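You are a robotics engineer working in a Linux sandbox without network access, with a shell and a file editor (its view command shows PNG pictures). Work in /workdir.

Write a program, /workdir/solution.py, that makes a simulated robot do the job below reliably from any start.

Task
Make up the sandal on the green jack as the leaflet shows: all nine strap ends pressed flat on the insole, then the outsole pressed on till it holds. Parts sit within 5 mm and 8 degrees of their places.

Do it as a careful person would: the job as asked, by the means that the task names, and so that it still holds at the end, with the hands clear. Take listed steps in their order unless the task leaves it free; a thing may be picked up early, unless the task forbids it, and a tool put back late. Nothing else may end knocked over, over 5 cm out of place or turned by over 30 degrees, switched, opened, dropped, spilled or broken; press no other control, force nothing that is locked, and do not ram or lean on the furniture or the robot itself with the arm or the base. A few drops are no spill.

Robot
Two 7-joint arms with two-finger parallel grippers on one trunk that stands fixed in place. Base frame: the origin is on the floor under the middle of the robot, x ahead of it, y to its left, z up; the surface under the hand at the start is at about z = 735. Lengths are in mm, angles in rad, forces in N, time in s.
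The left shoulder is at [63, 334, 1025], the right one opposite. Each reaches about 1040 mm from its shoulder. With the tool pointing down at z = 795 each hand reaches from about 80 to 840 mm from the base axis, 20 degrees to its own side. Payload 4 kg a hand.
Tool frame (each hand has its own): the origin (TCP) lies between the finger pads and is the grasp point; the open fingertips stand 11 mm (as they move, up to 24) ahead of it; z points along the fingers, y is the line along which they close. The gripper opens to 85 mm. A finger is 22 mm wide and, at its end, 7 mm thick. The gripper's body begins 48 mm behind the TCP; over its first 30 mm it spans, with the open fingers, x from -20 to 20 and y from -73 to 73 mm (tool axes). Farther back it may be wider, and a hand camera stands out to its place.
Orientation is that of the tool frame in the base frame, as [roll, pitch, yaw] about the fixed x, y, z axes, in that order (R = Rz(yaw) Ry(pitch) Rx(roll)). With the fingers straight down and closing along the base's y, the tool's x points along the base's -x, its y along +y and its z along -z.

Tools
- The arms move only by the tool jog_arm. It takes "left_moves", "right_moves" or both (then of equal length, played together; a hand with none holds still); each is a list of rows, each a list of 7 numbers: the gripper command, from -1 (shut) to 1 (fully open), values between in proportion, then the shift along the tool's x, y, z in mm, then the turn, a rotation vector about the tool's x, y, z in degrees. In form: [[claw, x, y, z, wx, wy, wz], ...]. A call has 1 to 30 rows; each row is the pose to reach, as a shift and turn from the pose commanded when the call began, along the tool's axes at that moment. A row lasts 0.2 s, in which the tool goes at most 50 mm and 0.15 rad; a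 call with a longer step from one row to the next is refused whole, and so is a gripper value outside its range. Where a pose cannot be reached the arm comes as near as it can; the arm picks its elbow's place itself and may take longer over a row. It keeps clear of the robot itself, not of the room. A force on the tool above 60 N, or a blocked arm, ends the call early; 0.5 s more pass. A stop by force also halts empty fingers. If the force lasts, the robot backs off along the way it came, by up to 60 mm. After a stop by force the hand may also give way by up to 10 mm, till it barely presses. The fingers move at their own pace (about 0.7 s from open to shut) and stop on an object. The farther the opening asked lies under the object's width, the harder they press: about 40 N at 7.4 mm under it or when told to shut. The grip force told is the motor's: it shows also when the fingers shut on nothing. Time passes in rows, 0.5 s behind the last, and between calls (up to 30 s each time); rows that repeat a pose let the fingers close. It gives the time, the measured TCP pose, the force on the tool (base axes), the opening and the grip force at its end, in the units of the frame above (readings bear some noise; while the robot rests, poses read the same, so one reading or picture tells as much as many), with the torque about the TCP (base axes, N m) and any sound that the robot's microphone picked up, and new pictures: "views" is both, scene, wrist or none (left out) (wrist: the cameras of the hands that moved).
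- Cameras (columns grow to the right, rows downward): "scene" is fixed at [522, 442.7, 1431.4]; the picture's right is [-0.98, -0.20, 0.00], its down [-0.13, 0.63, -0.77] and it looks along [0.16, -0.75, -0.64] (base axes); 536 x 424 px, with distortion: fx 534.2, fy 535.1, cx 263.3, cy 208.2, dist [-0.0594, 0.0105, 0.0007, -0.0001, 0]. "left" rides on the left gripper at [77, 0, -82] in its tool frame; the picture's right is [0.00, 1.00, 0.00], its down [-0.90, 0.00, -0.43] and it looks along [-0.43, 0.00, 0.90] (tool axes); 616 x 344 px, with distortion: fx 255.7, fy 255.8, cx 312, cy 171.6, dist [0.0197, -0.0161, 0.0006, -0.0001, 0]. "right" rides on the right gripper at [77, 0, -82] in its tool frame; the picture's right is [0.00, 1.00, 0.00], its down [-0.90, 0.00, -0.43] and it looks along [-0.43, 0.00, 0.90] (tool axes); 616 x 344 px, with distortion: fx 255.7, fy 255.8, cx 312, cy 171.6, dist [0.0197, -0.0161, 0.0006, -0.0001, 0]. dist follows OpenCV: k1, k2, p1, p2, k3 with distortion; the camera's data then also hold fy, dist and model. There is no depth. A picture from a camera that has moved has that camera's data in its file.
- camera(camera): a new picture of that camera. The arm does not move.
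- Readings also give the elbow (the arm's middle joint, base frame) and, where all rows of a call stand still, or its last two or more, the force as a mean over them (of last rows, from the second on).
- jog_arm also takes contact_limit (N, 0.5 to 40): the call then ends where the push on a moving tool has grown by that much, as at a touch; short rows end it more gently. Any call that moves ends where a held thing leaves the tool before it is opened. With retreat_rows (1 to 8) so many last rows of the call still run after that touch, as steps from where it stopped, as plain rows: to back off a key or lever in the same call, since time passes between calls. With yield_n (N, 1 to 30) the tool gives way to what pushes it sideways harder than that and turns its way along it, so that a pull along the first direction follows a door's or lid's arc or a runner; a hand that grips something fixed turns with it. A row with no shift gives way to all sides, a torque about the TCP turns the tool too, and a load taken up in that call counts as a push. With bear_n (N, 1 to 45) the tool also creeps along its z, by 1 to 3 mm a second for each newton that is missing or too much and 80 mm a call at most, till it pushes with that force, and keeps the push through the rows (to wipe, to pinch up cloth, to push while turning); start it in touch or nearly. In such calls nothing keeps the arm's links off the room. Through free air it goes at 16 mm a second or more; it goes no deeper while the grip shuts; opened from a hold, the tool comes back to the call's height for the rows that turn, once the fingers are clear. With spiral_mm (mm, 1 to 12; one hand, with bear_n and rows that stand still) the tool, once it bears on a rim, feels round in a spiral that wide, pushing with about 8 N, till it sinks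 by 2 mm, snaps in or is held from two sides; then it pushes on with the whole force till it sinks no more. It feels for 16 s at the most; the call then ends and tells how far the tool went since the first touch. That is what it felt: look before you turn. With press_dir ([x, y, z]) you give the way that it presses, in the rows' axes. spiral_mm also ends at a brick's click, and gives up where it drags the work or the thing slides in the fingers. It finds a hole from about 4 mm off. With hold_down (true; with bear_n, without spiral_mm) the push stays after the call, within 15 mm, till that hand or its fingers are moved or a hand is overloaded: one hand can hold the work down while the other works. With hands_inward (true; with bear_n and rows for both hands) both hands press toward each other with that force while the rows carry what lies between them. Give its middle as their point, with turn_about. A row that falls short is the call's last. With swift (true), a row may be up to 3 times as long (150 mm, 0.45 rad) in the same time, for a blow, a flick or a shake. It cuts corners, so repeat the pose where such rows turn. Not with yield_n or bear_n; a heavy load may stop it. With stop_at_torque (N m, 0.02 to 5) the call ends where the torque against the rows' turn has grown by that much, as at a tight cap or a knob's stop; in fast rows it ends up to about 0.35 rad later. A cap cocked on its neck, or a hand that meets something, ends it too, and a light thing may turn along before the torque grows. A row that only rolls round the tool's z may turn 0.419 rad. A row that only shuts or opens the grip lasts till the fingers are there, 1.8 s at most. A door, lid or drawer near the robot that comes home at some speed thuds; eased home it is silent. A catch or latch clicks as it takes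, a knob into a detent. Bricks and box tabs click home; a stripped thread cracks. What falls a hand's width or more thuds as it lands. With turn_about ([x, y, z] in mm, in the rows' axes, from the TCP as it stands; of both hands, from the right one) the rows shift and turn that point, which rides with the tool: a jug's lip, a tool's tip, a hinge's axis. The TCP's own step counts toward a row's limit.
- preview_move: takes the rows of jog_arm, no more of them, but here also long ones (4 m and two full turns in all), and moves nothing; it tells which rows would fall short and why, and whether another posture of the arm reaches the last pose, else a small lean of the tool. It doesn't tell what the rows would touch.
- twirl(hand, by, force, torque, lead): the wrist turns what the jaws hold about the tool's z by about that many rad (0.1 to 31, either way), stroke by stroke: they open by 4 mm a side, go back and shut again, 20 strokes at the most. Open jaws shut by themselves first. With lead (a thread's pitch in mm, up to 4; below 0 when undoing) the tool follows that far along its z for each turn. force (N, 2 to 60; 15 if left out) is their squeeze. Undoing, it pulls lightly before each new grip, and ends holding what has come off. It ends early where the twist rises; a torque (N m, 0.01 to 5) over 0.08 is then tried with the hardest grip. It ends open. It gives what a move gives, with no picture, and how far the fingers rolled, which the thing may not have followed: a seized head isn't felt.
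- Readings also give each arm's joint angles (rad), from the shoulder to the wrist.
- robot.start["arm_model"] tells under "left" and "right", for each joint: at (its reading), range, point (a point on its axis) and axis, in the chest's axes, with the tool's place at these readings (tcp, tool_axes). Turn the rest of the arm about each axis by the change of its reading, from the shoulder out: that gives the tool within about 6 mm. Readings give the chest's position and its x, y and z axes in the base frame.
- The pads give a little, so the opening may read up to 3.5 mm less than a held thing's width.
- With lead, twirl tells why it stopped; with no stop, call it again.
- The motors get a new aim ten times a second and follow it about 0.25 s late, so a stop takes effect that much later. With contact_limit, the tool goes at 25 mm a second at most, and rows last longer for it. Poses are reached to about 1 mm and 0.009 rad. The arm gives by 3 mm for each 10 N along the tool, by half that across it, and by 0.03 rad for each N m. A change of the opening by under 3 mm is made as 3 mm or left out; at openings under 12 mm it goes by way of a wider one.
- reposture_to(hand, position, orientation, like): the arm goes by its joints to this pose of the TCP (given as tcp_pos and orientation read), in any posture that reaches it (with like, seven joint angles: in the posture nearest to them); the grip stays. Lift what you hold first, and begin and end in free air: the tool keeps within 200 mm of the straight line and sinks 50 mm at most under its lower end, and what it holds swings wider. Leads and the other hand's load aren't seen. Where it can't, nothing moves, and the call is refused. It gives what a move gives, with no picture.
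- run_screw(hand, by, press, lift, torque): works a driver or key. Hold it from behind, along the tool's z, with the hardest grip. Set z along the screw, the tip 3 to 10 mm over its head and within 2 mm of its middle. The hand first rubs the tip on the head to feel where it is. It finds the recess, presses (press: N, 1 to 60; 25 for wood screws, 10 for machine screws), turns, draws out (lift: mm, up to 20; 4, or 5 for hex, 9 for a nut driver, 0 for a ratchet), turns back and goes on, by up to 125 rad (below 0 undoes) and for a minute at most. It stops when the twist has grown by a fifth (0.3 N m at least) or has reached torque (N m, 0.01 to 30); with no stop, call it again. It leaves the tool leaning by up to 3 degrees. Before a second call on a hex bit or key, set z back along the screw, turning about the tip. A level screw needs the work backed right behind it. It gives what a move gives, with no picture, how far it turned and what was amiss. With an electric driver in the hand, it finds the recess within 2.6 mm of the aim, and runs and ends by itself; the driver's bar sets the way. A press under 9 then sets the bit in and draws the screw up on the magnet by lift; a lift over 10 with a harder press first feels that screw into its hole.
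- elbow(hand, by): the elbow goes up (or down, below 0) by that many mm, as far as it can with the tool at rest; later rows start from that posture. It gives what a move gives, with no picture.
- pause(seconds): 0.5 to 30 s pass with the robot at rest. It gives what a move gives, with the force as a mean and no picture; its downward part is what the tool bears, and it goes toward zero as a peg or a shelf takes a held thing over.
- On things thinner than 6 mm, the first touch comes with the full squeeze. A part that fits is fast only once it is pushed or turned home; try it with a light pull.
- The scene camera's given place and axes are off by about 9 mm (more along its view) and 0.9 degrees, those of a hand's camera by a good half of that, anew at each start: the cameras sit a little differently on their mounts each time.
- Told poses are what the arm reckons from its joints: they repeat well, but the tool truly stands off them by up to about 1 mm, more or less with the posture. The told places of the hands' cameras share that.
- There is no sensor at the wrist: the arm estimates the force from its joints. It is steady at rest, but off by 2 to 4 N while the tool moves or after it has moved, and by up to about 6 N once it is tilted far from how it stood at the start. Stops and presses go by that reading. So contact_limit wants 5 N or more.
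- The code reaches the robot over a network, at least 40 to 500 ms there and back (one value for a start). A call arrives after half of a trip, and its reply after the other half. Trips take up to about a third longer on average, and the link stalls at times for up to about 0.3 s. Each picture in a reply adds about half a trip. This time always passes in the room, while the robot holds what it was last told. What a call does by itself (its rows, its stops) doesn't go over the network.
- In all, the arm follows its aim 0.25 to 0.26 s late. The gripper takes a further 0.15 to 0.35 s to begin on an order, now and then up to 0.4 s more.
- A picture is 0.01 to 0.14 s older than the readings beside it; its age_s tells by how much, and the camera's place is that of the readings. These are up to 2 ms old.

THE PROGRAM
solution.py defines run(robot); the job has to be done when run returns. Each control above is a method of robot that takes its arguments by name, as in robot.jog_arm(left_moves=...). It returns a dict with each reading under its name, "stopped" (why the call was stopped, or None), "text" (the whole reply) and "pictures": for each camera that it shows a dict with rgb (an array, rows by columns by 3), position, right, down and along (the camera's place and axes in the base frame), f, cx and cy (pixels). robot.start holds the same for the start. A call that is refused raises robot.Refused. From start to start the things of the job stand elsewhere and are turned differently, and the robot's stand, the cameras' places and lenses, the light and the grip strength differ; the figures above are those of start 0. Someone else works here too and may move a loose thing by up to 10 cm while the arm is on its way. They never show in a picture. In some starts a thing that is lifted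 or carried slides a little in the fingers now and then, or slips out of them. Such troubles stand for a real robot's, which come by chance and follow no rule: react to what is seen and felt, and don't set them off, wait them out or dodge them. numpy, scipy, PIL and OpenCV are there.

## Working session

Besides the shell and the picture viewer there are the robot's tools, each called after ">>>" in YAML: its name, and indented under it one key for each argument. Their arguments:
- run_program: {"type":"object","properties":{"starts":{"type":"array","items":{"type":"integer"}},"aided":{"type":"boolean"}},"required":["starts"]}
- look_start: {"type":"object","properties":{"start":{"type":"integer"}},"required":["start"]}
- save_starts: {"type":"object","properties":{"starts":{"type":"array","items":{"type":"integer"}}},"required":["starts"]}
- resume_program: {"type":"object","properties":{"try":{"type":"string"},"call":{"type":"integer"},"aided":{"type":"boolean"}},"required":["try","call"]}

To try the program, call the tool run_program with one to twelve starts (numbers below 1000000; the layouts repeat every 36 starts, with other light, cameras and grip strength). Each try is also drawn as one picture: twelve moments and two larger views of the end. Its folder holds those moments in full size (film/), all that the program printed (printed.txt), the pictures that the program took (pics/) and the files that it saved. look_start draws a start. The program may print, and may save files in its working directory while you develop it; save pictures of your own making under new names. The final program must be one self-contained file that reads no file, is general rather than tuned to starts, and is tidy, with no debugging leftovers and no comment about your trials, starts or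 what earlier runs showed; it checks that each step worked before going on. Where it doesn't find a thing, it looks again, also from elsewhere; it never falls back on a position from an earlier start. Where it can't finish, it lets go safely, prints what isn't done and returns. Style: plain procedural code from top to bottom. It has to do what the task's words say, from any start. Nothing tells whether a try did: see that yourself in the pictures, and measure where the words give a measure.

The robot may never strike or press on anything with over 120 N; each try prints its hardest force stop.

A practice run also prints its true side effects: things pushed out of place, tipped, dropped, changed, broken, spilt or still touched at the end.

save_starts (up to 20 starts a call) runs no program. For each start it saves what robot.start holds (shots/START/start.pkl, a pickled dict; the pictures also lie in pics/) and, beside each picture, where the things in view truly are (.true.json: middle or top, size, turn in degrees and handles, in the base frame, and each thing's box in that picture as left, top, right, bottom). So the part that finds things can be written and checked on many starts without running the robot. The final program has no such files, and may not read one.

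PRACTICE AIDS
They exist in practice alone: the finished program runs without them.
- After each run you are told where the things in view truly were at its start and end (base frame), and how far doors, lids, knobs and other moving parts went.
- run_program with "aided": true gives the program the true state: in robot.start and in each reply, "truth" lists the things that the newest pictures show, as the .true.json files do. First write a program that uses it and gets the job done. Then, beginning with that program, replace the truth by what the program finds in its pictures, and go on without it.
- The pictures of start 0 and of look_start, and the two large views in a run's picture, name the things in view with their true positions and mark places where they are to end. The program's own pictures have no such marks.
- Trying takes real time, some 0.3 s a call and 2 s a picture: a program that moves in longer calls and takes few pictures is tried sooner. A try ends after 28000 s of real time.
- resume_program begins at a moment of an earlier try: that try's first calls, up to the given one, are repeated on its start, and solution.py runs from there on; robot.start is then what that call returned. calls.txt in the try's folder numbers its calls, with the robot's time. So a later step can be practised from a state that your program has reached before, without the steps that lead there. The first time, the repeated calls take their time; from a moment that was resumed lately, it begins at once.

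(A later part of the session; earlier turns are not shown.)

```bash
cd /workdir && cat p/e_plan.py p/f_find.py
```

```text
# ---------------------------------------------------------------------------- planning
# A grasp tells the tool's pose in a part's frame as it is taken, and as it is held once the
# pads have turned the part straight; also the openings on the way in and out, and how awkward it is.
# A plan is a grasp with the hand that makes it and the seat that the part goes to.

SOLES = ("insole", "outsole")
ORDER = ("upper", "last", *SOLES)
SEATS = {"upper": frame((6.9, -2.0, 84.4)), "last": frame((5.8, 0, 81.5)),
         "insole": frame((5.8, 0, 115.2)), "outsole": frame((5.8, 0, 125.5))}  # on the jack
PIN, LEAFLET = (-25, 0, 0), 218  # the jack's pin, and how far behind the jack the leaflet leans back
# Width between the pads, and the openings on the way in, to let go, and to hold.
JAWS = {"upper": (14.2, 25, 25, 0), "last": (45.9, 64, 56, 0), "insole": (43.5, 60, 54, 0), "outsole": (46, 74, 74, 40)}


def flattened(pose):
    return frame((*pose[:2, 3], 0), (0, 0, np.degrees(np.arctan2(pose[1, 0], pose[0, 0]))))


def seat_of(name):
    """Where a part belongs. The insole turns with the upper about the pin. The outsole goes
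    where the insole is, with the filler on its underside midway between the heel straps."""
    jack = world["poses"]["jack"]
    if name == "insole":
        yaw = np.clip(turn_of(inv(jack) @ world["poses"]["upper"])[2], -4, 4)
        return jack @ frame(PIN, (0, 0, yaw)) @ inv(frame(PIN)) @ SEATS[name]
    if name == "outsole":
        seat = raised(flattened(world["poses"]["insole"]), (jack @ SEATS[name])[2, 3])
        straps = carry(inv(seat) @ world["poses"]["upper"], [strap_axes(strap)[0] for strap in STRAPS[7:]])
        return seat @ frame((0, np.clip(straps[:, 1].mean(), -2, 2), 0))
    return jack @ SEATS[name]


def side_grasp(x, y, z, width, angles, flip):
    """The tool across a part's width, with the point (x, y, z) midway between the pads' lowest corners."""
    roll, pitch, yaw = angles
    pose = frame(angles=(roll, 0, yaw)) @ frame(angles=(0, pitch, 0)) @ pointing_down((0, 0, 0), 180 + flip)
    pad = carry(pose, box_fill(-11, 11, -0.7, 0.7, fingertip(width) - 12, fingertip(width) + 0.7))
    low = pad[pad[:, 2] < pad[:, 2].min() + 6]
    return frame((x - low[:, 0].mean(), y - low[:, 1].mean(), z - low[:, 2].min())) @ pose


def righting_grasps():
    """Grasps for a last that has fallen over, from all round its heel: each with its roll, the fingertips'
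    y and z, and the width there. Taken askew, the last rolls a little between the pads."""
    square = [(90, 4, 0, 63), (-90, -5.5, 0, 63), (180, -1, 22, 48)]
    askew = [[(46 * side, -0.8, z, 60), (28 * side, -0.8, 15, 52)] for side in (-1, 1) for z in (4.5, 7)]
    for sections, pitch, flip in product([*zip(square, square), *askew], range(-60, 61, 15), (0, 180)):
        taken, held = [frame((-30, y, z), (roll, 0, 0)) @ side_grasp(0, 0, 0, width, (0, pitch, 0), flip)
                       for roll, y, z, width in sections]
        opening = sections[0][3] + 12
        yield dict(taken=taken, held=held, opening=opening, release=opening, cost=7 + (pitch / 30) ** 2 + flip / 120)


def grasps(name):
    width, opening, release = JAWS[name][:3]
    if name == "last":
        yield from righting_grasps()
    if name == "upper":  # by the two edges of a heel strap
        for (strap, side), tilt, flip in product(zip(STRAPS[7:], (-1, 1)), range(0, 81, 10), (0, 180)):
            pose = frame((*strap[:2], 18), (-tilt * side, 0, 0)) @ pointing_down((0, 0, 17), 90 * side + flip)
            yield dict(taken=pose, held=pose, opening=opening, release=release, cost=abs(tilt - 30) / 20 + flip / 120)
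        return
    rolls = [0] if name == "last" else range(-6, 7, 3)
    yaws = {"last": [0], "insole": range(-30, 31, 6), "outsole": range(-18, 19, 6)}[name]
    for roll, pitch, yaw, flip in product(rolls, range(-50, 41, 10), yaws, (0, 180)):
        askew, straight = abs(yaw) > 6, np.clip(yaw, -6, 6)
        x, y, z = {"last": (-48, -1.5, 13 - 0.08 * abs(pitch)),
                   "insole": (-48 + 4 * askew, -1.3, -3.2 - 0.38 * abs(roll) - 0.04 * abs(pitch) - 2.5 * askew),
                   "outsole": (-22, -0.6 - 0.25 * straight, -5.5 + 0.35 * abs(roll))}[name]
        taken = side_grasp(x + 0.45 * abs(yaw - straight), y, z, width, (roll, pitch, yaw), flip)
        held = side_grasp(x, y, z, width, (roll, pitch, straight), flip)
        yield dict(taken=taken, held=held, opening=min(85, opening + 0.45 * abs(yaw)), release=release,
                   cost=(roll / 3) ** 2 + ((pitch + 10) / 25) ** 2 + (yaw / 11) ** 2 + flip / 120)


def drawn_off(pose, distance):
    """The tool's pose drawn off what is between its jaws, as nearly upward as the jaws allow."""
    return frame(distance * unit((0, 0, 1) - pose[2, 1] * pose[:3, 1])) @ pose


def clearance(points, things):
    least = ROOM
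    for shape, pose in things:
        cells = (carry(inv(pose), points) + 0.5 - shape["corner"]).astype(int)
        least = min(least, shape["distance"].ravel()[np.ravel_multi_index(cells.T, shape["grid"].shape, mode="clip")].min())
    return least


def things_but(*names):
    """The jack and the parts that have been seen, as (shape, pose)."""
    return [(world["shapes"][name], pose) for name, pose in world["poses"].items() if name not in names]


def risk(name, place, grasp, opening):
    """How near the hand comes to other things as it takes or leaves a part at a place."""
    hull = hand_hull(opening)
    points = np.vstack([carry(drawn_off(place @ grasp, back), hull) for back in (0, 12, 25, 45)])
    room = min(clearance(points, things_but(name)), 2 + clearance(points, [(world["shapes"][name], place)]))
    if room < 2.5 or points[:, 2].min() < TABLE - 1:
        return np.inf
    beyond = (carry(inv(world["poses"]["jack"]), points) @ (1, 0, -0.3)).max() - LEAFLET
    return (max(0, 7 - room) / 2.5) ** 2 + max(0, beyond / 5) ** 2


def easiest(plans):
    return min(plans, key=lambda plan: plan["cost"])


def plan_for(name, seat, favoured=None):
    """The plan that brings a part from where it is to a seat with most ease; without a hand
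    where there is none. Grasps like those that have failed count as harder."""
    pose, ways, options = world["poses"][name], world["grasps"][name], []
    taken, held = [np.array([way[key] for way in ways]) for key in ("taken", "held")]
    costs = np.array([way["cost"] for way in ways])
    for failed in world["failed"][name]:
        costs += 3 * np.exp(-norm(turn_of(inv(failed) @ taken), axis=1) / 20)
    stations = np.stack([pose @ taken, raised(pose, 45) @ taken, seat @ held, raised(seat, 60) @ held], 1)
    for hand in HANDS:
        options += [(cost - 2 * (hand == favoured), hand, k) for k, cost in enumerate(costs + strain(hand, stations).max(1))]
    best = dict(cost=np.inf, hand=None)
    for cost, hand, k in sorted(options):
        if cost >= best["cost"]:
            break
        cost += risk(name, pose, taken[k], ways[k]["opening"])
        if cost < best["cost"]:
            cost += risk(name, seat, held[k], ways[k]["release"])
        best = easiest([best, dict(ways[k], cost=cost, hand=hand, seat=seat)])
    return best


def hand_for(name):
    return plan_for(name, world["poses"]["jack"] @ SEATS[name])["hand"] or HANDS[int(world["poses"][name][1, 3] < -50)]


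# ----------------------------------------------------------------------------- finding

AREA = (660, -100), (330, 440)  # the middle of the table's part that is searched, and how far round it
# The agreement that makes a best match count. From CERTAIN times that, no other is looked for.
SURE, CERTAIN = {"jack": 0.4, "upper": 0.35, "last": 0.42, "insole": 0.44, "outsole": 0.48}, 1.45
# How things may lie: roll, pitch, and the height of their lowest point over the table.
LIES = {"jack": [(0, 0, 0)],
        "upper": [(0, 0, 1), (0, 0, 13), (-66, 4, 2), (-45, 15, 2), (-24, 28, 2), (0, 32, 2), (0, 16, 2),
                  (24, 28, 2), (45, 22, 2), (64, 10, 2)],
        "last": [(0, 0, 20), (0, 35, 0), *product((0, 38, -38, 57, -57, 76, -76, 95, -95, 180), (-16, -2, 14), [0])],
        "insole": [(0, 0, 12), (0, 0, 0)], "outsole": [(0, 0, 0)]}


def lies_of(name):
    turns = [(frame(angles=(roll, pitch, 0)), height) for roll, pitch, height in LIES[name]]
    return [raised(turn, TABLE + height - 1 - carry(turn, world["shapes"][name]["hull"])[:, 2].min())
            for turn, height in turns]


def survey(count):
    """Views of the whole table. Each survey looks from other places than the one before."""
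    shift, roll = [(0, 0), (50, 12), (-50, -12)][count % 3]
    views = []
    for hand, outer, inner in (("right", -400, -160), ("left", 200, -40)):
        park(other(hand))
        for x, y in [(x, outer) for x in (490, 650, 810)] + [(x, inner) for x in (810, 650, 490)]:
            views.append(look(hand, (x, y + shift, TABLE), 380, (roll, 0, 0)))
    return views


def best_of(matches):
    return max(matches, key=lambda match: match[0])


def search(name, views, middle, reach, cell, lies):
    """The best match of a thing in the views, with its agreement."""
    shape, found = world["shapes"][name], []
    for pose in hunt(shape, views, lies, middle, reach, cell, 6 + 2 * len(lies)):
        near = sorted(views, key=lambda view: -unit(project(view, pose[:3, 3])[1])[2])[:4]
        if name == "jack":
            found.append(refine(shape, pose, near, LEVEL, COARSE, shift=8))
        else:
            found.append(refine(shape, pose, near, FREE, FINE))
    return best_of(found)


def find_jack():
    """Finds the jack, sets both hand cameras right on it, and finds the parts roughly."""
    for count in range(3):
        views = survey(count)
        world["gains"] = {hand: white_balance([view for view in views if view["hand"] == hand]) for hand in HANDS}
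        rough, jacks, scores = search("jack", views, *AREA, 3, lies_of("jack"))[1], {}, []
        for hand in HANDS:
            park(other(hand))
            close = [look(hand, carry(rough, (0, 0, 40)), 235, angles)
                     for angles in ((0, 0, 0), (0, -25, -80), (0, -25, 80), (0, -20, 0))]
            tones = [view["tone"] for view in views + close if view["hand"] == hand]
            blended = {key: close[0][key] for key in ("hand", "lens", "told", "tool", "gap")}
            jacks[hand] = calibrate(hand, rough, close, dict(blended, tone=np.mean(tones, 0)))
            scores.append(agreement(world["shapes"]["jack"], [jacks[hand]] * len(close), close))
        if min(scores) > SURE["jack"] and apart(*jacks.values())[0] < 5:
            world.update(jack=jacks, survey=views)
            world["poses"]["jack"] = jacks["right"]
            for name in ORDER:
                world["poses"][name] = search(name, views, *AREA, 3, lies_of(name))[1]
            return
        world["mount_error"] = dict.fromkeys(HANDS, np.eye(4))
    raise RuntimeError("the jack was not found")


def bare_place(views, things):
    """The plainest patch of table top that is in easy reach and away from the things."""
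    points = np.stack(np.meshgrid(np.arange(270, 860, 3), np.arange(-400, 400, 3), [TABLE]), -1)[:, :, 0]
    clutter, votes = 0.3, 0.3
    for view in views:
        pixels = project(view, points)[0]
        edges = norm(edge_field(sample(view["tone"], pixels), 0.5), axis=2)
        free = cv2.erode(sample(open_pixels(view), pixels, cv2.INTER_NEAREST), np.ones((5, 5), np.uint8))
        clutter = clutter + free * (edges + 1 - colour_share(view, "wood", pixels))
        votes = votes + free
    clutter = np.pad((clutter / votes)[2:-2, 2:-2], 2, constant_values=3)
    cost = cv2.blur(clutter ** 4, (70, 44)).clip(0) ** 0.25 + (norm(points[..., :2] - (550, 0), axis=2) / 900) ** 2
    for _, pose in things:
        cost += np.maximum(0, 1 - norm(points[..., :2] - pose[:2, 3], axis=2) / 180)
    return frame(points.reshape(-1, 3)[cost.argmin()])


def see_with(hand):
    """Shifts all that has been seen to where this hand's camera sees it."""
    change = world["jack"][hand] @ inv(world["poses"]["jack"])
    world["poses"] = {name: change @ pose for name, pose in world["poses"].items()}


def close_views(hand, pose, distance=235, swing=0):
    park(other(hand))
    return [look(hand, pose[:3, 3], distance, (roll, 0, swing)) for roll in (-25, 25, 0)]


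def grounded(name, pose):
    """A sole that is seen at the table's own height lies level on it."""
    height = TABLE - world["shapes"][name]["hull"][:, 2].min()
    return raised(flattened(pose), height) if name in SOLES and pose[2, 3] < height + 2.5 else pose


def measure(name, pose, views):
    """A thing's pose near a guess, with its agreement."""
    shape, others = world["shapes"][name], things_but(name)
    return best_of([refine(shape, pose, views, FREE, reaches, others) for reaches in (FINE, COARSE)])


def locate(name, hand):
    """Measures a part from close by. Where it is not at its last known place, looks round
    that place, and then over the whole table. Returns the views that showed it."""
    for count, swing in enumerate((0, 0, 35, -35, 0), 1):
        see_with(hand)
        guess = world["poses"][name]
        views = close_views(hand, guess, swing=swing)
        score, pose = measure(name, guess, views)
        if score < CERTAIN * SURE[name]:
            found = search(name, views, guess[:2, 3], (130, 130), 2, lies_of(name) + [frame((0, 0, guess[2, 3]))])[1]
            score, pose = best_of([(score, pose), measure(name, found, views)])
        if score > SURE[name] and apart(pose, guess)[0] < 40:
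            world["poses"][name] = grounded(name, pose)
            return views
        if score < SURE[name]:
            score, pose = best_of([(score, pose), search(name, survey(count), *AREA, 3, lies_of(name))])
        if score > 0.7 * SURE[name] and apart(pose, guess)[0] > 10:
            world["poses"][name] = pose
            hand = hand_for(name)
    raise RuntimeError(f"the {name} was not found")
```

```bash
cd /workdir && cat p/a_head.py p/d_move.py p/h_press.py p/i_run.py
```

```text
"""Lasts a sandal on the jack: upper, last, insole, nine strap ends, outsole.

Parts are found by matching edge models in the hand cameras' pictures. Poses are 4 x 4
matrices in mm, angles are in degrees. A part's own frame lies at its middle, with x
toward the toe and z toward the sole.
"""
from itertools import product

import cv2
import numpy as np
from numpy.linalg import inv, norm
from scipy.interpolate import CubicSpline, PchipInterpolator
from scipy.ndimage import distance_transform_edt
from scipy.spatial.transform import Rotation

TABLE = 735.0
HANDS = ("left", "right")
world = {}  # the robot, its last reading, and what has been seen so far


# ---------------------------------------------------------------------------- geometry

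def frame(position=(0, 0, 0), angles=(0, 0, 0)):
    pose = np.eye(4)
    pose[:3, :3] = Rotation.from_euler("xyz", angles, degrees=True).as_matrix()
    pose[:3, 3] = position
    return pose


def twist(shift, turn):
    pose = frame(shift)
    pose[:3, :3] = Rotation.from_rotvec(turn, degrees=True).as_matrix()
    return pose


def turn_of(pose):
    return Rotation.from_matrix(pose[..., :3, :3]).as_rotvec(degrees=True)


def pointing_down(position, yaw):
    return frame(position, (0, 180, yaw))


def raised(pose, height):
    return frame((0, 0, height)) @ pose


def backed(pose, distance):
    return pose @ frame((0, 0, -distance))


def apart(a, b):
    """Distance and angle between two poses."""
    return norm(a[:3, 3] - b[:3, 3]), norm(turn_of(inv(a) @ b))


def carry(pose, points):
    """Moves points; a direction in columns 3 to 5 is turned with them."""
    points = np.asarray(points, float)
    moved = points[..., :3] @ pose[:3, :3].T + pose[:3, 3]
    if points.shape[-1] == 3:
        return moved
    return np.concatenate([moved, points[..., 3:] @ pose[:3, :3].T], -1)


def unit(v):
    return v / (norm(v, axis=-1, keepdims=True) + 1e-9)


# ------------------------------------------------------------------------------ moving

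WRIST, ARM_REACH = 309.0, 715.0  # from the wrist to the TCP, and from the shoulder to the wrist
CLEAR = TABLE + 150  # all that moves above this height passes over the work
PARKED = {"left": pointing_down((340, 510, 1030), 180), "right": pointing_down((340, -510, 1030), 180)}


def tool(hand):
    return frame(world["reading"][hand + "_tcp_pos"], np.degrees(world["reading"][hand + "_orientation"]))


def gap_of(hand):
    return world["reading"][hand + "_finger_gap"]


def joints(hand):
    return np.array(world["reading"][hand + "_joint angles"])


def shoulder(hand):
    return np.add(world["arm"][hand]["point"][1], world["chest"])


def arm_chain(hand, angles):
    """For each set of joint angles the tool's pose, and a point and the direction of each axis."""
    model = world["arm"][hand]
    turn, shift, points, axes = np.tile(np.eye(3), (len(angles), 1, 1)), world["chest"], [], []
    for point, axis, change in zip(model["point"], unit(np.array(model["axis"])), (angles - model["at"]).T):
        points.append(turn @ point + shift)
        axes.append(turn @ axis)
        turn = turn @ Rotation.from_rotvec(np.outer(change, axis)).as_matrix()
        shift = points[-1] - turn @ point
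    poses = np.tile(np.eye(4), (len(angles), 1, 1))
    poses[:, :3, 3] = turn @ model["tcp"] + shift
    poses[:, :3, :3] = turn @ Rotation.from_matrix(np.transpose(model["tool_axes"])).as_matrix()
    return poses, np.stack(points, 1), np.stack(axes, 1)


def wrist_offset(hand, poses):
    return poses[..., :3, 3] - WRIST * poses[..., :3, 2] - shoulder(hand)


def solve_arm(hand, poses):
    """Joint angles for each pose, with the elbow up, and by how much they miss it."""
    poses, model = np.reshape(poses, (-1, 4, 4)), world["arm"][hand]
    low, high = np.array(model["range"])[:6].T
    wrist = wrist_offset(hand, poses)
    angles = np.tile([0, 0.6, 0, 1.4, 0, 1.0, 0], (len(poses), 1))
    angles[:, 0] = np.arctan2(wrist[:, 1], wrist[:, 0]) * model["axis"][0][2]
    reached, _, axes = arm_chain(hand, angles)
    roll = Rotation.from_matrix((inv(reached) @ poses)[:, :3, :3]).as_quat()
    angles[:, 6] = 2 * np.arctan2(roll[:, 2], roll[:, 3]) * np.sign((axes[:, 6] * reached[:, :3, 2]).sum(1))
    for damping, easing in [(400, 0.15)] * 35 + [(25, 0)] * 15:
        reached, points, axes = arm_chain(hand, angles)
        miss = np.c_[poses[:, :3, 3] - reached[:, :3, 3], 300 * np.radians(turn_of(poses @ inv(reached)))]
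        columns = np.concatenate([np.cross(axes, reached[:, None, :3, 3] - points), 300 * axes], 2)
        jacobian = columns.transpose(0, 2, 1)
        ease = -easing * (angles * [0, 0, 1, 0, 0.3, 0, 0])[..., None]
        step = ease + columns @ np.linalg.solve(jacobian @ columns + damping * np.eye(6), miss[..., None] - jacobian @ ease)
        angles += step[..., 0] * np.minimum(1, 0.3 / (abs(step).max(1) + 1e-9))
        angles[:, :6] = np.clip(angles[:, :6], low + [0.1, 0.1, 0.1, 0.2, 0.1, 0.1], high - 0.1)
    angles[:, 6] = (angles[:, 6] + np.pi) % (2 * np.pi) - np.pi
    return angles, norm(miss, axis=1)


def strain(hand, poses):
    """How awkward each pose is for the arm: 0 at ease, infinite out of reach."""
    poses = np.array(poses)
    stretch = norm(wrist_offset(hand, poses), axis=-1)
    near, cost = stretch < ARM_REACH + 12, np.full(stretch.shape, np.inf)
    if near.any():
        angles, miss = solve_arm(hand, poses[near])
        across = -np.sign(shoulder(hand)[1]) * poses[near][:, 1, 3]
        over = np.c_[(stretch[near] - ARM_REACH + 15) / 15, (abs(angles[:, 5:]) - (1.75, 2.4)) / 0.15, (across - 240) / 50]
        cost[near] = np.where(miss < 1, np.square(np.maximum(over, 0)).sum(1), np.inf)
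    return cost


def hand_hull(gap):
    wrist = [circle(0, 0, z, 39, 30)[:, :3] for z in range(-98, -300, -8)]
    return np.vstack([box_hull(box, 6) for box in finger_boxes(gap)] + [box_hull(box, 9) for box in HAND_BOXES] + wrist)


def burden(hand):
    """Points of the hand, of what it holds and of the room that this may sag into, in the tool frame."""
    hull = hand_hull(gap_of(hand))
    if hand not in world["held"]:
        return hull
    name, hold = world["held"][hand]
    return np.vstack([hull, carry(hold, world["shapes"][name]["hull"] - (0, 0, 30))])


def aloft(hand, pose, hull):
    """The pose raised till the hull is clear of the work, and drawn in till the arm reaches it."""
    pose = raised(pose, max(0, CLEAR - carry(pose, hull)[:, 2].min()))
    wrist = wrist_offset(hand, pose)
    excess = norm(wrist[:2]) - np.sqrt(max(ARM_REACH ** 2 - wrist[2] ** 2, 0))
    return frame((*(-unit(wrist[:2]) * max(0, excess)), 0)) @ pose


def between(a, b, step):
    turn = turn_of(inv(a) @ b)
    n = int(max(norm(b[:3, 3] - a[:3, 3]) / step, norm(turn) / 7.5)) + 1
    return [frame((b[:3, 3] - a[:3, 3]) * k / n) @ a @ twist((0, 0, 0), turn * k / n) for k in range(1, n + 1)]


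def move(hand, *way, step=40, gap=None, hold=0, **options):
    """Goes straight through the poses, at most step mm a row, and stays for hold rows.
    Tells whether it got through without a stop."""
    if gap is not None:
        world["grip"][hand] = float(np.clip(gap / 42.5 - 1, -1, 1))
    origin = tool(hand)
    way = [origin, *(way or [origin])]
    path = [pose for a, b in zip(way, way[1:]) for pose in between(a, b, step)] + [way[-1]] * hold
    for first in range(0, len(path), 30):
        steps = inv(origin) @ np.array(path[first:first + 30])
        rows = np.c_[np.full(len(steps), world["grip"][hand]), steps[:, :3, 3], turn_of(steps)]
        world["reading"] = world["robot"].jog_arm(**{hand + "_moves": rows.tolist()}, **options)
        if world["reading"]["stopped"]:
            return False
        origin = origin @ steps[-1]
    return True


def settle(hand, goal, **options):
    """Takes out what is left between the tool and the goal. Tells whether it is there."""
    for _ in range(3):
        distance, angle = apart(tool(hand), goal)
        if distance < 0.6 and angle < 0.4 or distance > 40 or not move(hand, goal, step=10, hold=1, **options):
            break
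    distance, angle = apart(tool(hand), goal)
    return distance < 2.5 and angle < 2


def travel(hand, goal, gap=None):
    """Goes up, across above the work and down to the goal, turning as the joints would.
    Tells whether it got through without a stop."""
    hull, here = burden(hand), tool(hand)
    first, last = aloft(hand, here, hull), aloft(hand, goal, hull)
    begin, end = joints(hand), solve_arm(hand, goal)[0][0]
    shares = np.linspace(0, 1, 2 + int(max(abs(end - begin).max() / 0.3, apart(first, last)[0] / 110)))[1:-1, None]
    way = arm_chain(hand, begin + shares * (end - begin))[0] if len(shares) else np.zeros((0, 4, 4))
    way[:, :3, 3] = first[:3, 3] + shares * (last[:3, 3] - first[:3, 3])
    if apart(here, first)[0] > 2 and not move(hand, first):
        return False
    down = [goal] if apart(last, goal)[0] > 0.1 else []
    return move(hand, *[aloft(hand, pose, hull) for pose in way], last, *down, gap=gap, hold=3)


def park(hand):
    if apart(tool(hand), PARKED[hand])[0] > 30 and not travel(hand, PARKED[hand]):
        raise RuntimeError(f"the {hand} arm was stopped on its way aside")


def unwind(hand):
    """Where the upper arm has tipped over backward, the shoulder winds toward its end. This undoes that."""
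    if joints(hand)[1] < -0.15:
        park(hand)
        world["reading"] = world["robot"].reposture_to(
            hand=hand, position=world["reading"][hand + "_tcp_pos"], orientation=world["reading"][hand + "_orientation"],
            like=solve_arm(hand, tool(hand))[0][0].tolist())


def other(hand):
    return HANDS[hand == "left"]


def leaning(hand, pose, point, angle):
    """The pose leant about a point toward the hand's shoulder."""
    axis = unit(np.cross((0, 0, 1), shoulder(hand) - point))
    return twist(point, axis * angle) @ frame(-np.array(point)) @ pose


def snap(hand):
    return make_view(hand, world["robot"].camera(camera=hand)["pictures"][hand], gap_of(hand))


def look(hand, target, distance, angles=(0, 0, 0)):
    """A view of the target with the open hand: from above, or swung round it by the angles."""
    aim = frame(target, angles) @ frame((0, 0, distance), (0, -8, 180)) @ frame(angles=(180, 0, 90))
    hull = hand_hull(85)
    poses = [leaning(hand, aim @ inv(world["mount"][hand]), target, angle) for angle in range(0, 46, 5)]
    poses = [aloft(hand, pose, hull) for pose in poses]
    unwind(hand)
    if not travel(hand, poses[(strain(hand, poses) + np.arange(len(poses))).argmin()], gap=85):
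        raise RuntimeError(f"the {hand} arm was stopped on its way to look")
    return snap(hand)


# ---------------------------------------------------------------------------- pressing

TIP_EDGE = (-11, 0, fingertip(0))  # the shut fingertips' edge that is lowest when the hand leans


def presser(points):
    """A hand that reaches the points with its shut fingers leaning toward its shoulder, and
    its pose when the fingertips' edge is at the origin."""
    options = []
    for hand, lean in product(HANDS, (15, 22, 30, 38)):
        x, y, _ = np.mean(points, 0) - shoulder(hand)
        pose = frame(angles=(0, -lean, np.degrees(np.arctan2(y, x)))) @ pointing_down((0, 0, 0), 180)
        pose = pose @ frame(np.negative(TIP_EDGE))
        cost = strain(hand, [frame(point) @ pose for point in points]).max()
        options.append((cost + lean / 8 + np.hypot(x, y) / 200, hand, pose))
    return min(options, key=lambda option: option[0])[1:]


def fold(hand, stance, strap, height):
    """Sweeps a strap's end inward with the fingertips and presses it down to a height over its fold."""
    upper, (hinge, out, across) = world["poses"]["upper"], strap_axes(strap)
    out, across = upper[:3, :3] @ out, upper[:3, :3] @ across
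    height -= np.interp(hinge[0], (20, 60), (0, 2))  # the last gives a little toward the toe
    hinge = carry(upper, hinge) - 3 * across * (across @ stance[:3, 0])
    tips = carry(stance, hand_hull(0))
    start = (tips[tips[:, 2] < 15] @ -out).max() + 14

    def at(outward, up):
        return frame(hinge + outward * out + (0, 0, up)) @ stance

    return (move(hand, at(start, 24), step=25) and move(hand, at(start, 6), step=8, hold=1)
            and move(hand, at(-8.5, 6), step=5) and move(hand, at(-8.5, height), step=2, hold=3)
            and move(hand, at(-8.5, 24), step=10))


def lies_flat(strap, views):
    """Whether a strap's end covers the insole's yellow rim, and shows its edges there."""
    upper = world["poses"]["upper"]
    spots = carry(upper, strap_axes(strap)[0] + np.outer((0.65, 0.75), strap_end(strap, True)))
    yellow = np.hstack([colours_at(view, "yellow", spots) for view in views])
    flat, standing = [sum(edge_hits(view, carry(upper, end_edges(strap, way))).sum() for view in views)
                      for way in (True, False)]
    return len(yellow) > 0 and yellow.mean() < 0.4 and flat > 0.7 * standing


def follow_upper(views):
    """Measures the upper anew: it has a little play on the last."""
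    level = raised(flattened(world["poses"]["upper"]), seat_of("upper")[2, 3])
    world["poses"]["upper"] = refine(world["shapes"]["upper"], level, views, (3, 3, 1, 0.5, 0.5, 2), COARSE[2:],
                                     things_but("upper"))[1]


def fold_ends():
    """Folds eight ends and then the ninth. Those that spring back are pressed again, deeper."""
    hand, stance = presser([carry(world["poses"]["upper"], strap_axes(strap)[0]) + (20, 0, 24) for strap in STRAPS])
    see_with(hand)
    heights, folded = {strap: [0.5, -1.5, -4, -7] for strap in STRAPS}, []
    while True:
        views = close_views(hand, raised(world["poses"]["upper"], FOLD_Z), 190)
        world["shapes"]["upper"] = upper_shape(folded)
        follow_upper(views)
        folded = [strap for strap in STRAPS if lies_flat(strap, views)]
        if folded == STRAPS:
            world["shapes"]["upper"] = upper_shape(folded)
            return hand
        travel(hand, frame(carry(world["poses"]["upper"], (0, 0, FOLD_Z + 35))) @ stance, gap=0)
        for strap in [strap for strap in STRAPS[:8] if strap not in folded] or STRAPS[8:]:
            if not (heights[strap] and fold(hand, stance, strap, heights[strap].pop(0))):
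                raise RuntimeError(f"strap end {STRAPS.index(strap) + 1} does not stay flat")
            folded.append(strap)


def press_outsole():
    """Bears on the outsole's cross. The arm gives way outward, so the push aims a little inward."""
    cross = carry(world["poses"]["outsole"], (-12, 0, 7))
    hand, stance = presser([cross + (0, 0, 30)])
    park(other(hand))
    touch = frame(cross) @ stance
    travel(hand, raised(touch, 20), gap=0)
    settle(hand, raised(touch, 10))
    move(hand, raised(touch, -8), step=2, contact_limit=5)
    push = unit(0.3 * unit((shoulder(hand) - cross) * (1, 1, 0)) - (0, 0, 1))
    move(hand, hold=29, bear_n=45, press_dir=(push @ tool(hand)[:3, :3]).tolist())
    move(hand, frame(-55 * push) @ tool(hand), step=10)


def upper_rose(before, after):
    """Whether the upper has moved up between two views from one place."""
    pose = world["poses"]["upper"]
    edges = edges_seen(world["shapes"]["upper"], pose, eye_of(before)[:3, 3], things_but("upper"))[:, :3]
    points = np.vstack([carry(raised(pose, z), edges[edges[:, 2] < VAMP_TOP]) for z in range(-3, 4)])
    old, new = [view["tone"] - cv2.GaussianBlur(view["tone"], (0, 0), 3) for view in (before, after)]
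    old = sample(old, project(before, points)[0])
    stayed, rose = [abs(sample(new, project(after, points + (0, 0, rise))[0]) - old).sum() for rise in (0, 5)]
    return stayed > 0.55 * rose


def outsole_holds(hand):
    """Lifts the outsole a little, while the other hand's camera sees whether the upper comes along."""
    for _ in range(3):
        locate("outsole", hand)
        plan = plan_for("outsole", world["poses"]["outsole"], hand)
        hand = plan["hand"] or other(hand)
        if plan["hand"] and grip("outsole", plan):
            break
    else:
        raise RuntimeError("the outsole could not be gripped to try whether it holds")
    rest, watcher = tool(hand), other(hand)
    before = look(watcher, world["poses"]["upper"][:3, 3], 300, (55 if watcher == "right" else -55, 0, 0))
    move(hand, raised(rest, 7), step=2, hold=3)
    holds = upper_rose(before, snap(watcher))
    move(hand, raised(rest, -1), step=2, hold=1, contact_limit=8)
    let_go(hand, plan["release"])
    park(watcher)
    return holds


def bond():
    """Lays the outsole on and presses it. Tells whether it holds; if not, it is taken off again."""
    hand = hand_for("outsole")
    follow_upper(locate("insole", hand))
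    hand = place("outsole", hand)
    distance, angle = apart(flattened(world["poses"]["outsole"]), flattened(seat_of("insole")))
    if distance < 3.8 and angle < 5:
        press_outsole()
        if outsole_holds(hand):
            return True
    plan = stopover("outsole", hand)
    bring("outsole", plan, locate("outsole", plan["hand"] or hand))
    return False


# ----------------------------------------------------------------------------- the job

def begin(robot):
    start = robot.start
    world.update(robot=robot, reading=start, arm=start["arm_model"], chest=np.array(start["chest position"]),
                 grip=dict.fromkeys(HANDS, 1.0), held={}, poses={}, jack={},
                 mount_error=dict.fromkeys(HANDS, np.eye(4)),
                 grasps={name: list(grasps(name)) for name in ORDER}, failed={name: [] for name in ORDER})
    world["mount"] = {hand: inv(tool(hand)) @ camera_pose(start["pictures"][hand]) for hand in HANDS}
    world["shapes"] = dict(jack=jack_shape(), upper=upper_shape(), last=last_shape(), insole=insole_shape(),
                           outsole=outsole_shape())


def clear_off():
    for hand in list(world["held"]):
        put_back(hand)
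    for hand in HANDS:
        park(hand)


def run(robot):
    begin(robot)
    to_do = ["upper on the jack", "last on the pin", "insole on the last", "strap ends flat", "outsole pressed on"]
    try:
        find_jack()
        for name in SOLES:
            free_sole(name)
        for name in ("upper", "last", "insole"):
            place(name, hand_for(name))
            to_do.pop(0)
        for _ in range(6):
            hand = fold_ends()
            to_do = to_do[-1:]
            place("insole", hand, 1.6)
            if bond():
                print("The sandal is made up.")
                break
        else:
            raise RuntimeError("the outsole does not hold")
    except (RuntimeError, robot.Refused) as trouble:
        print(f"Stopped: {trouble}. Not done: {', '.join(to_do)}.")
    try:
        clear_off()
    except (RuntimeError, robot.Refused) as trouble:
        print(f"The hands could not be taken away: {trouble}.")
```

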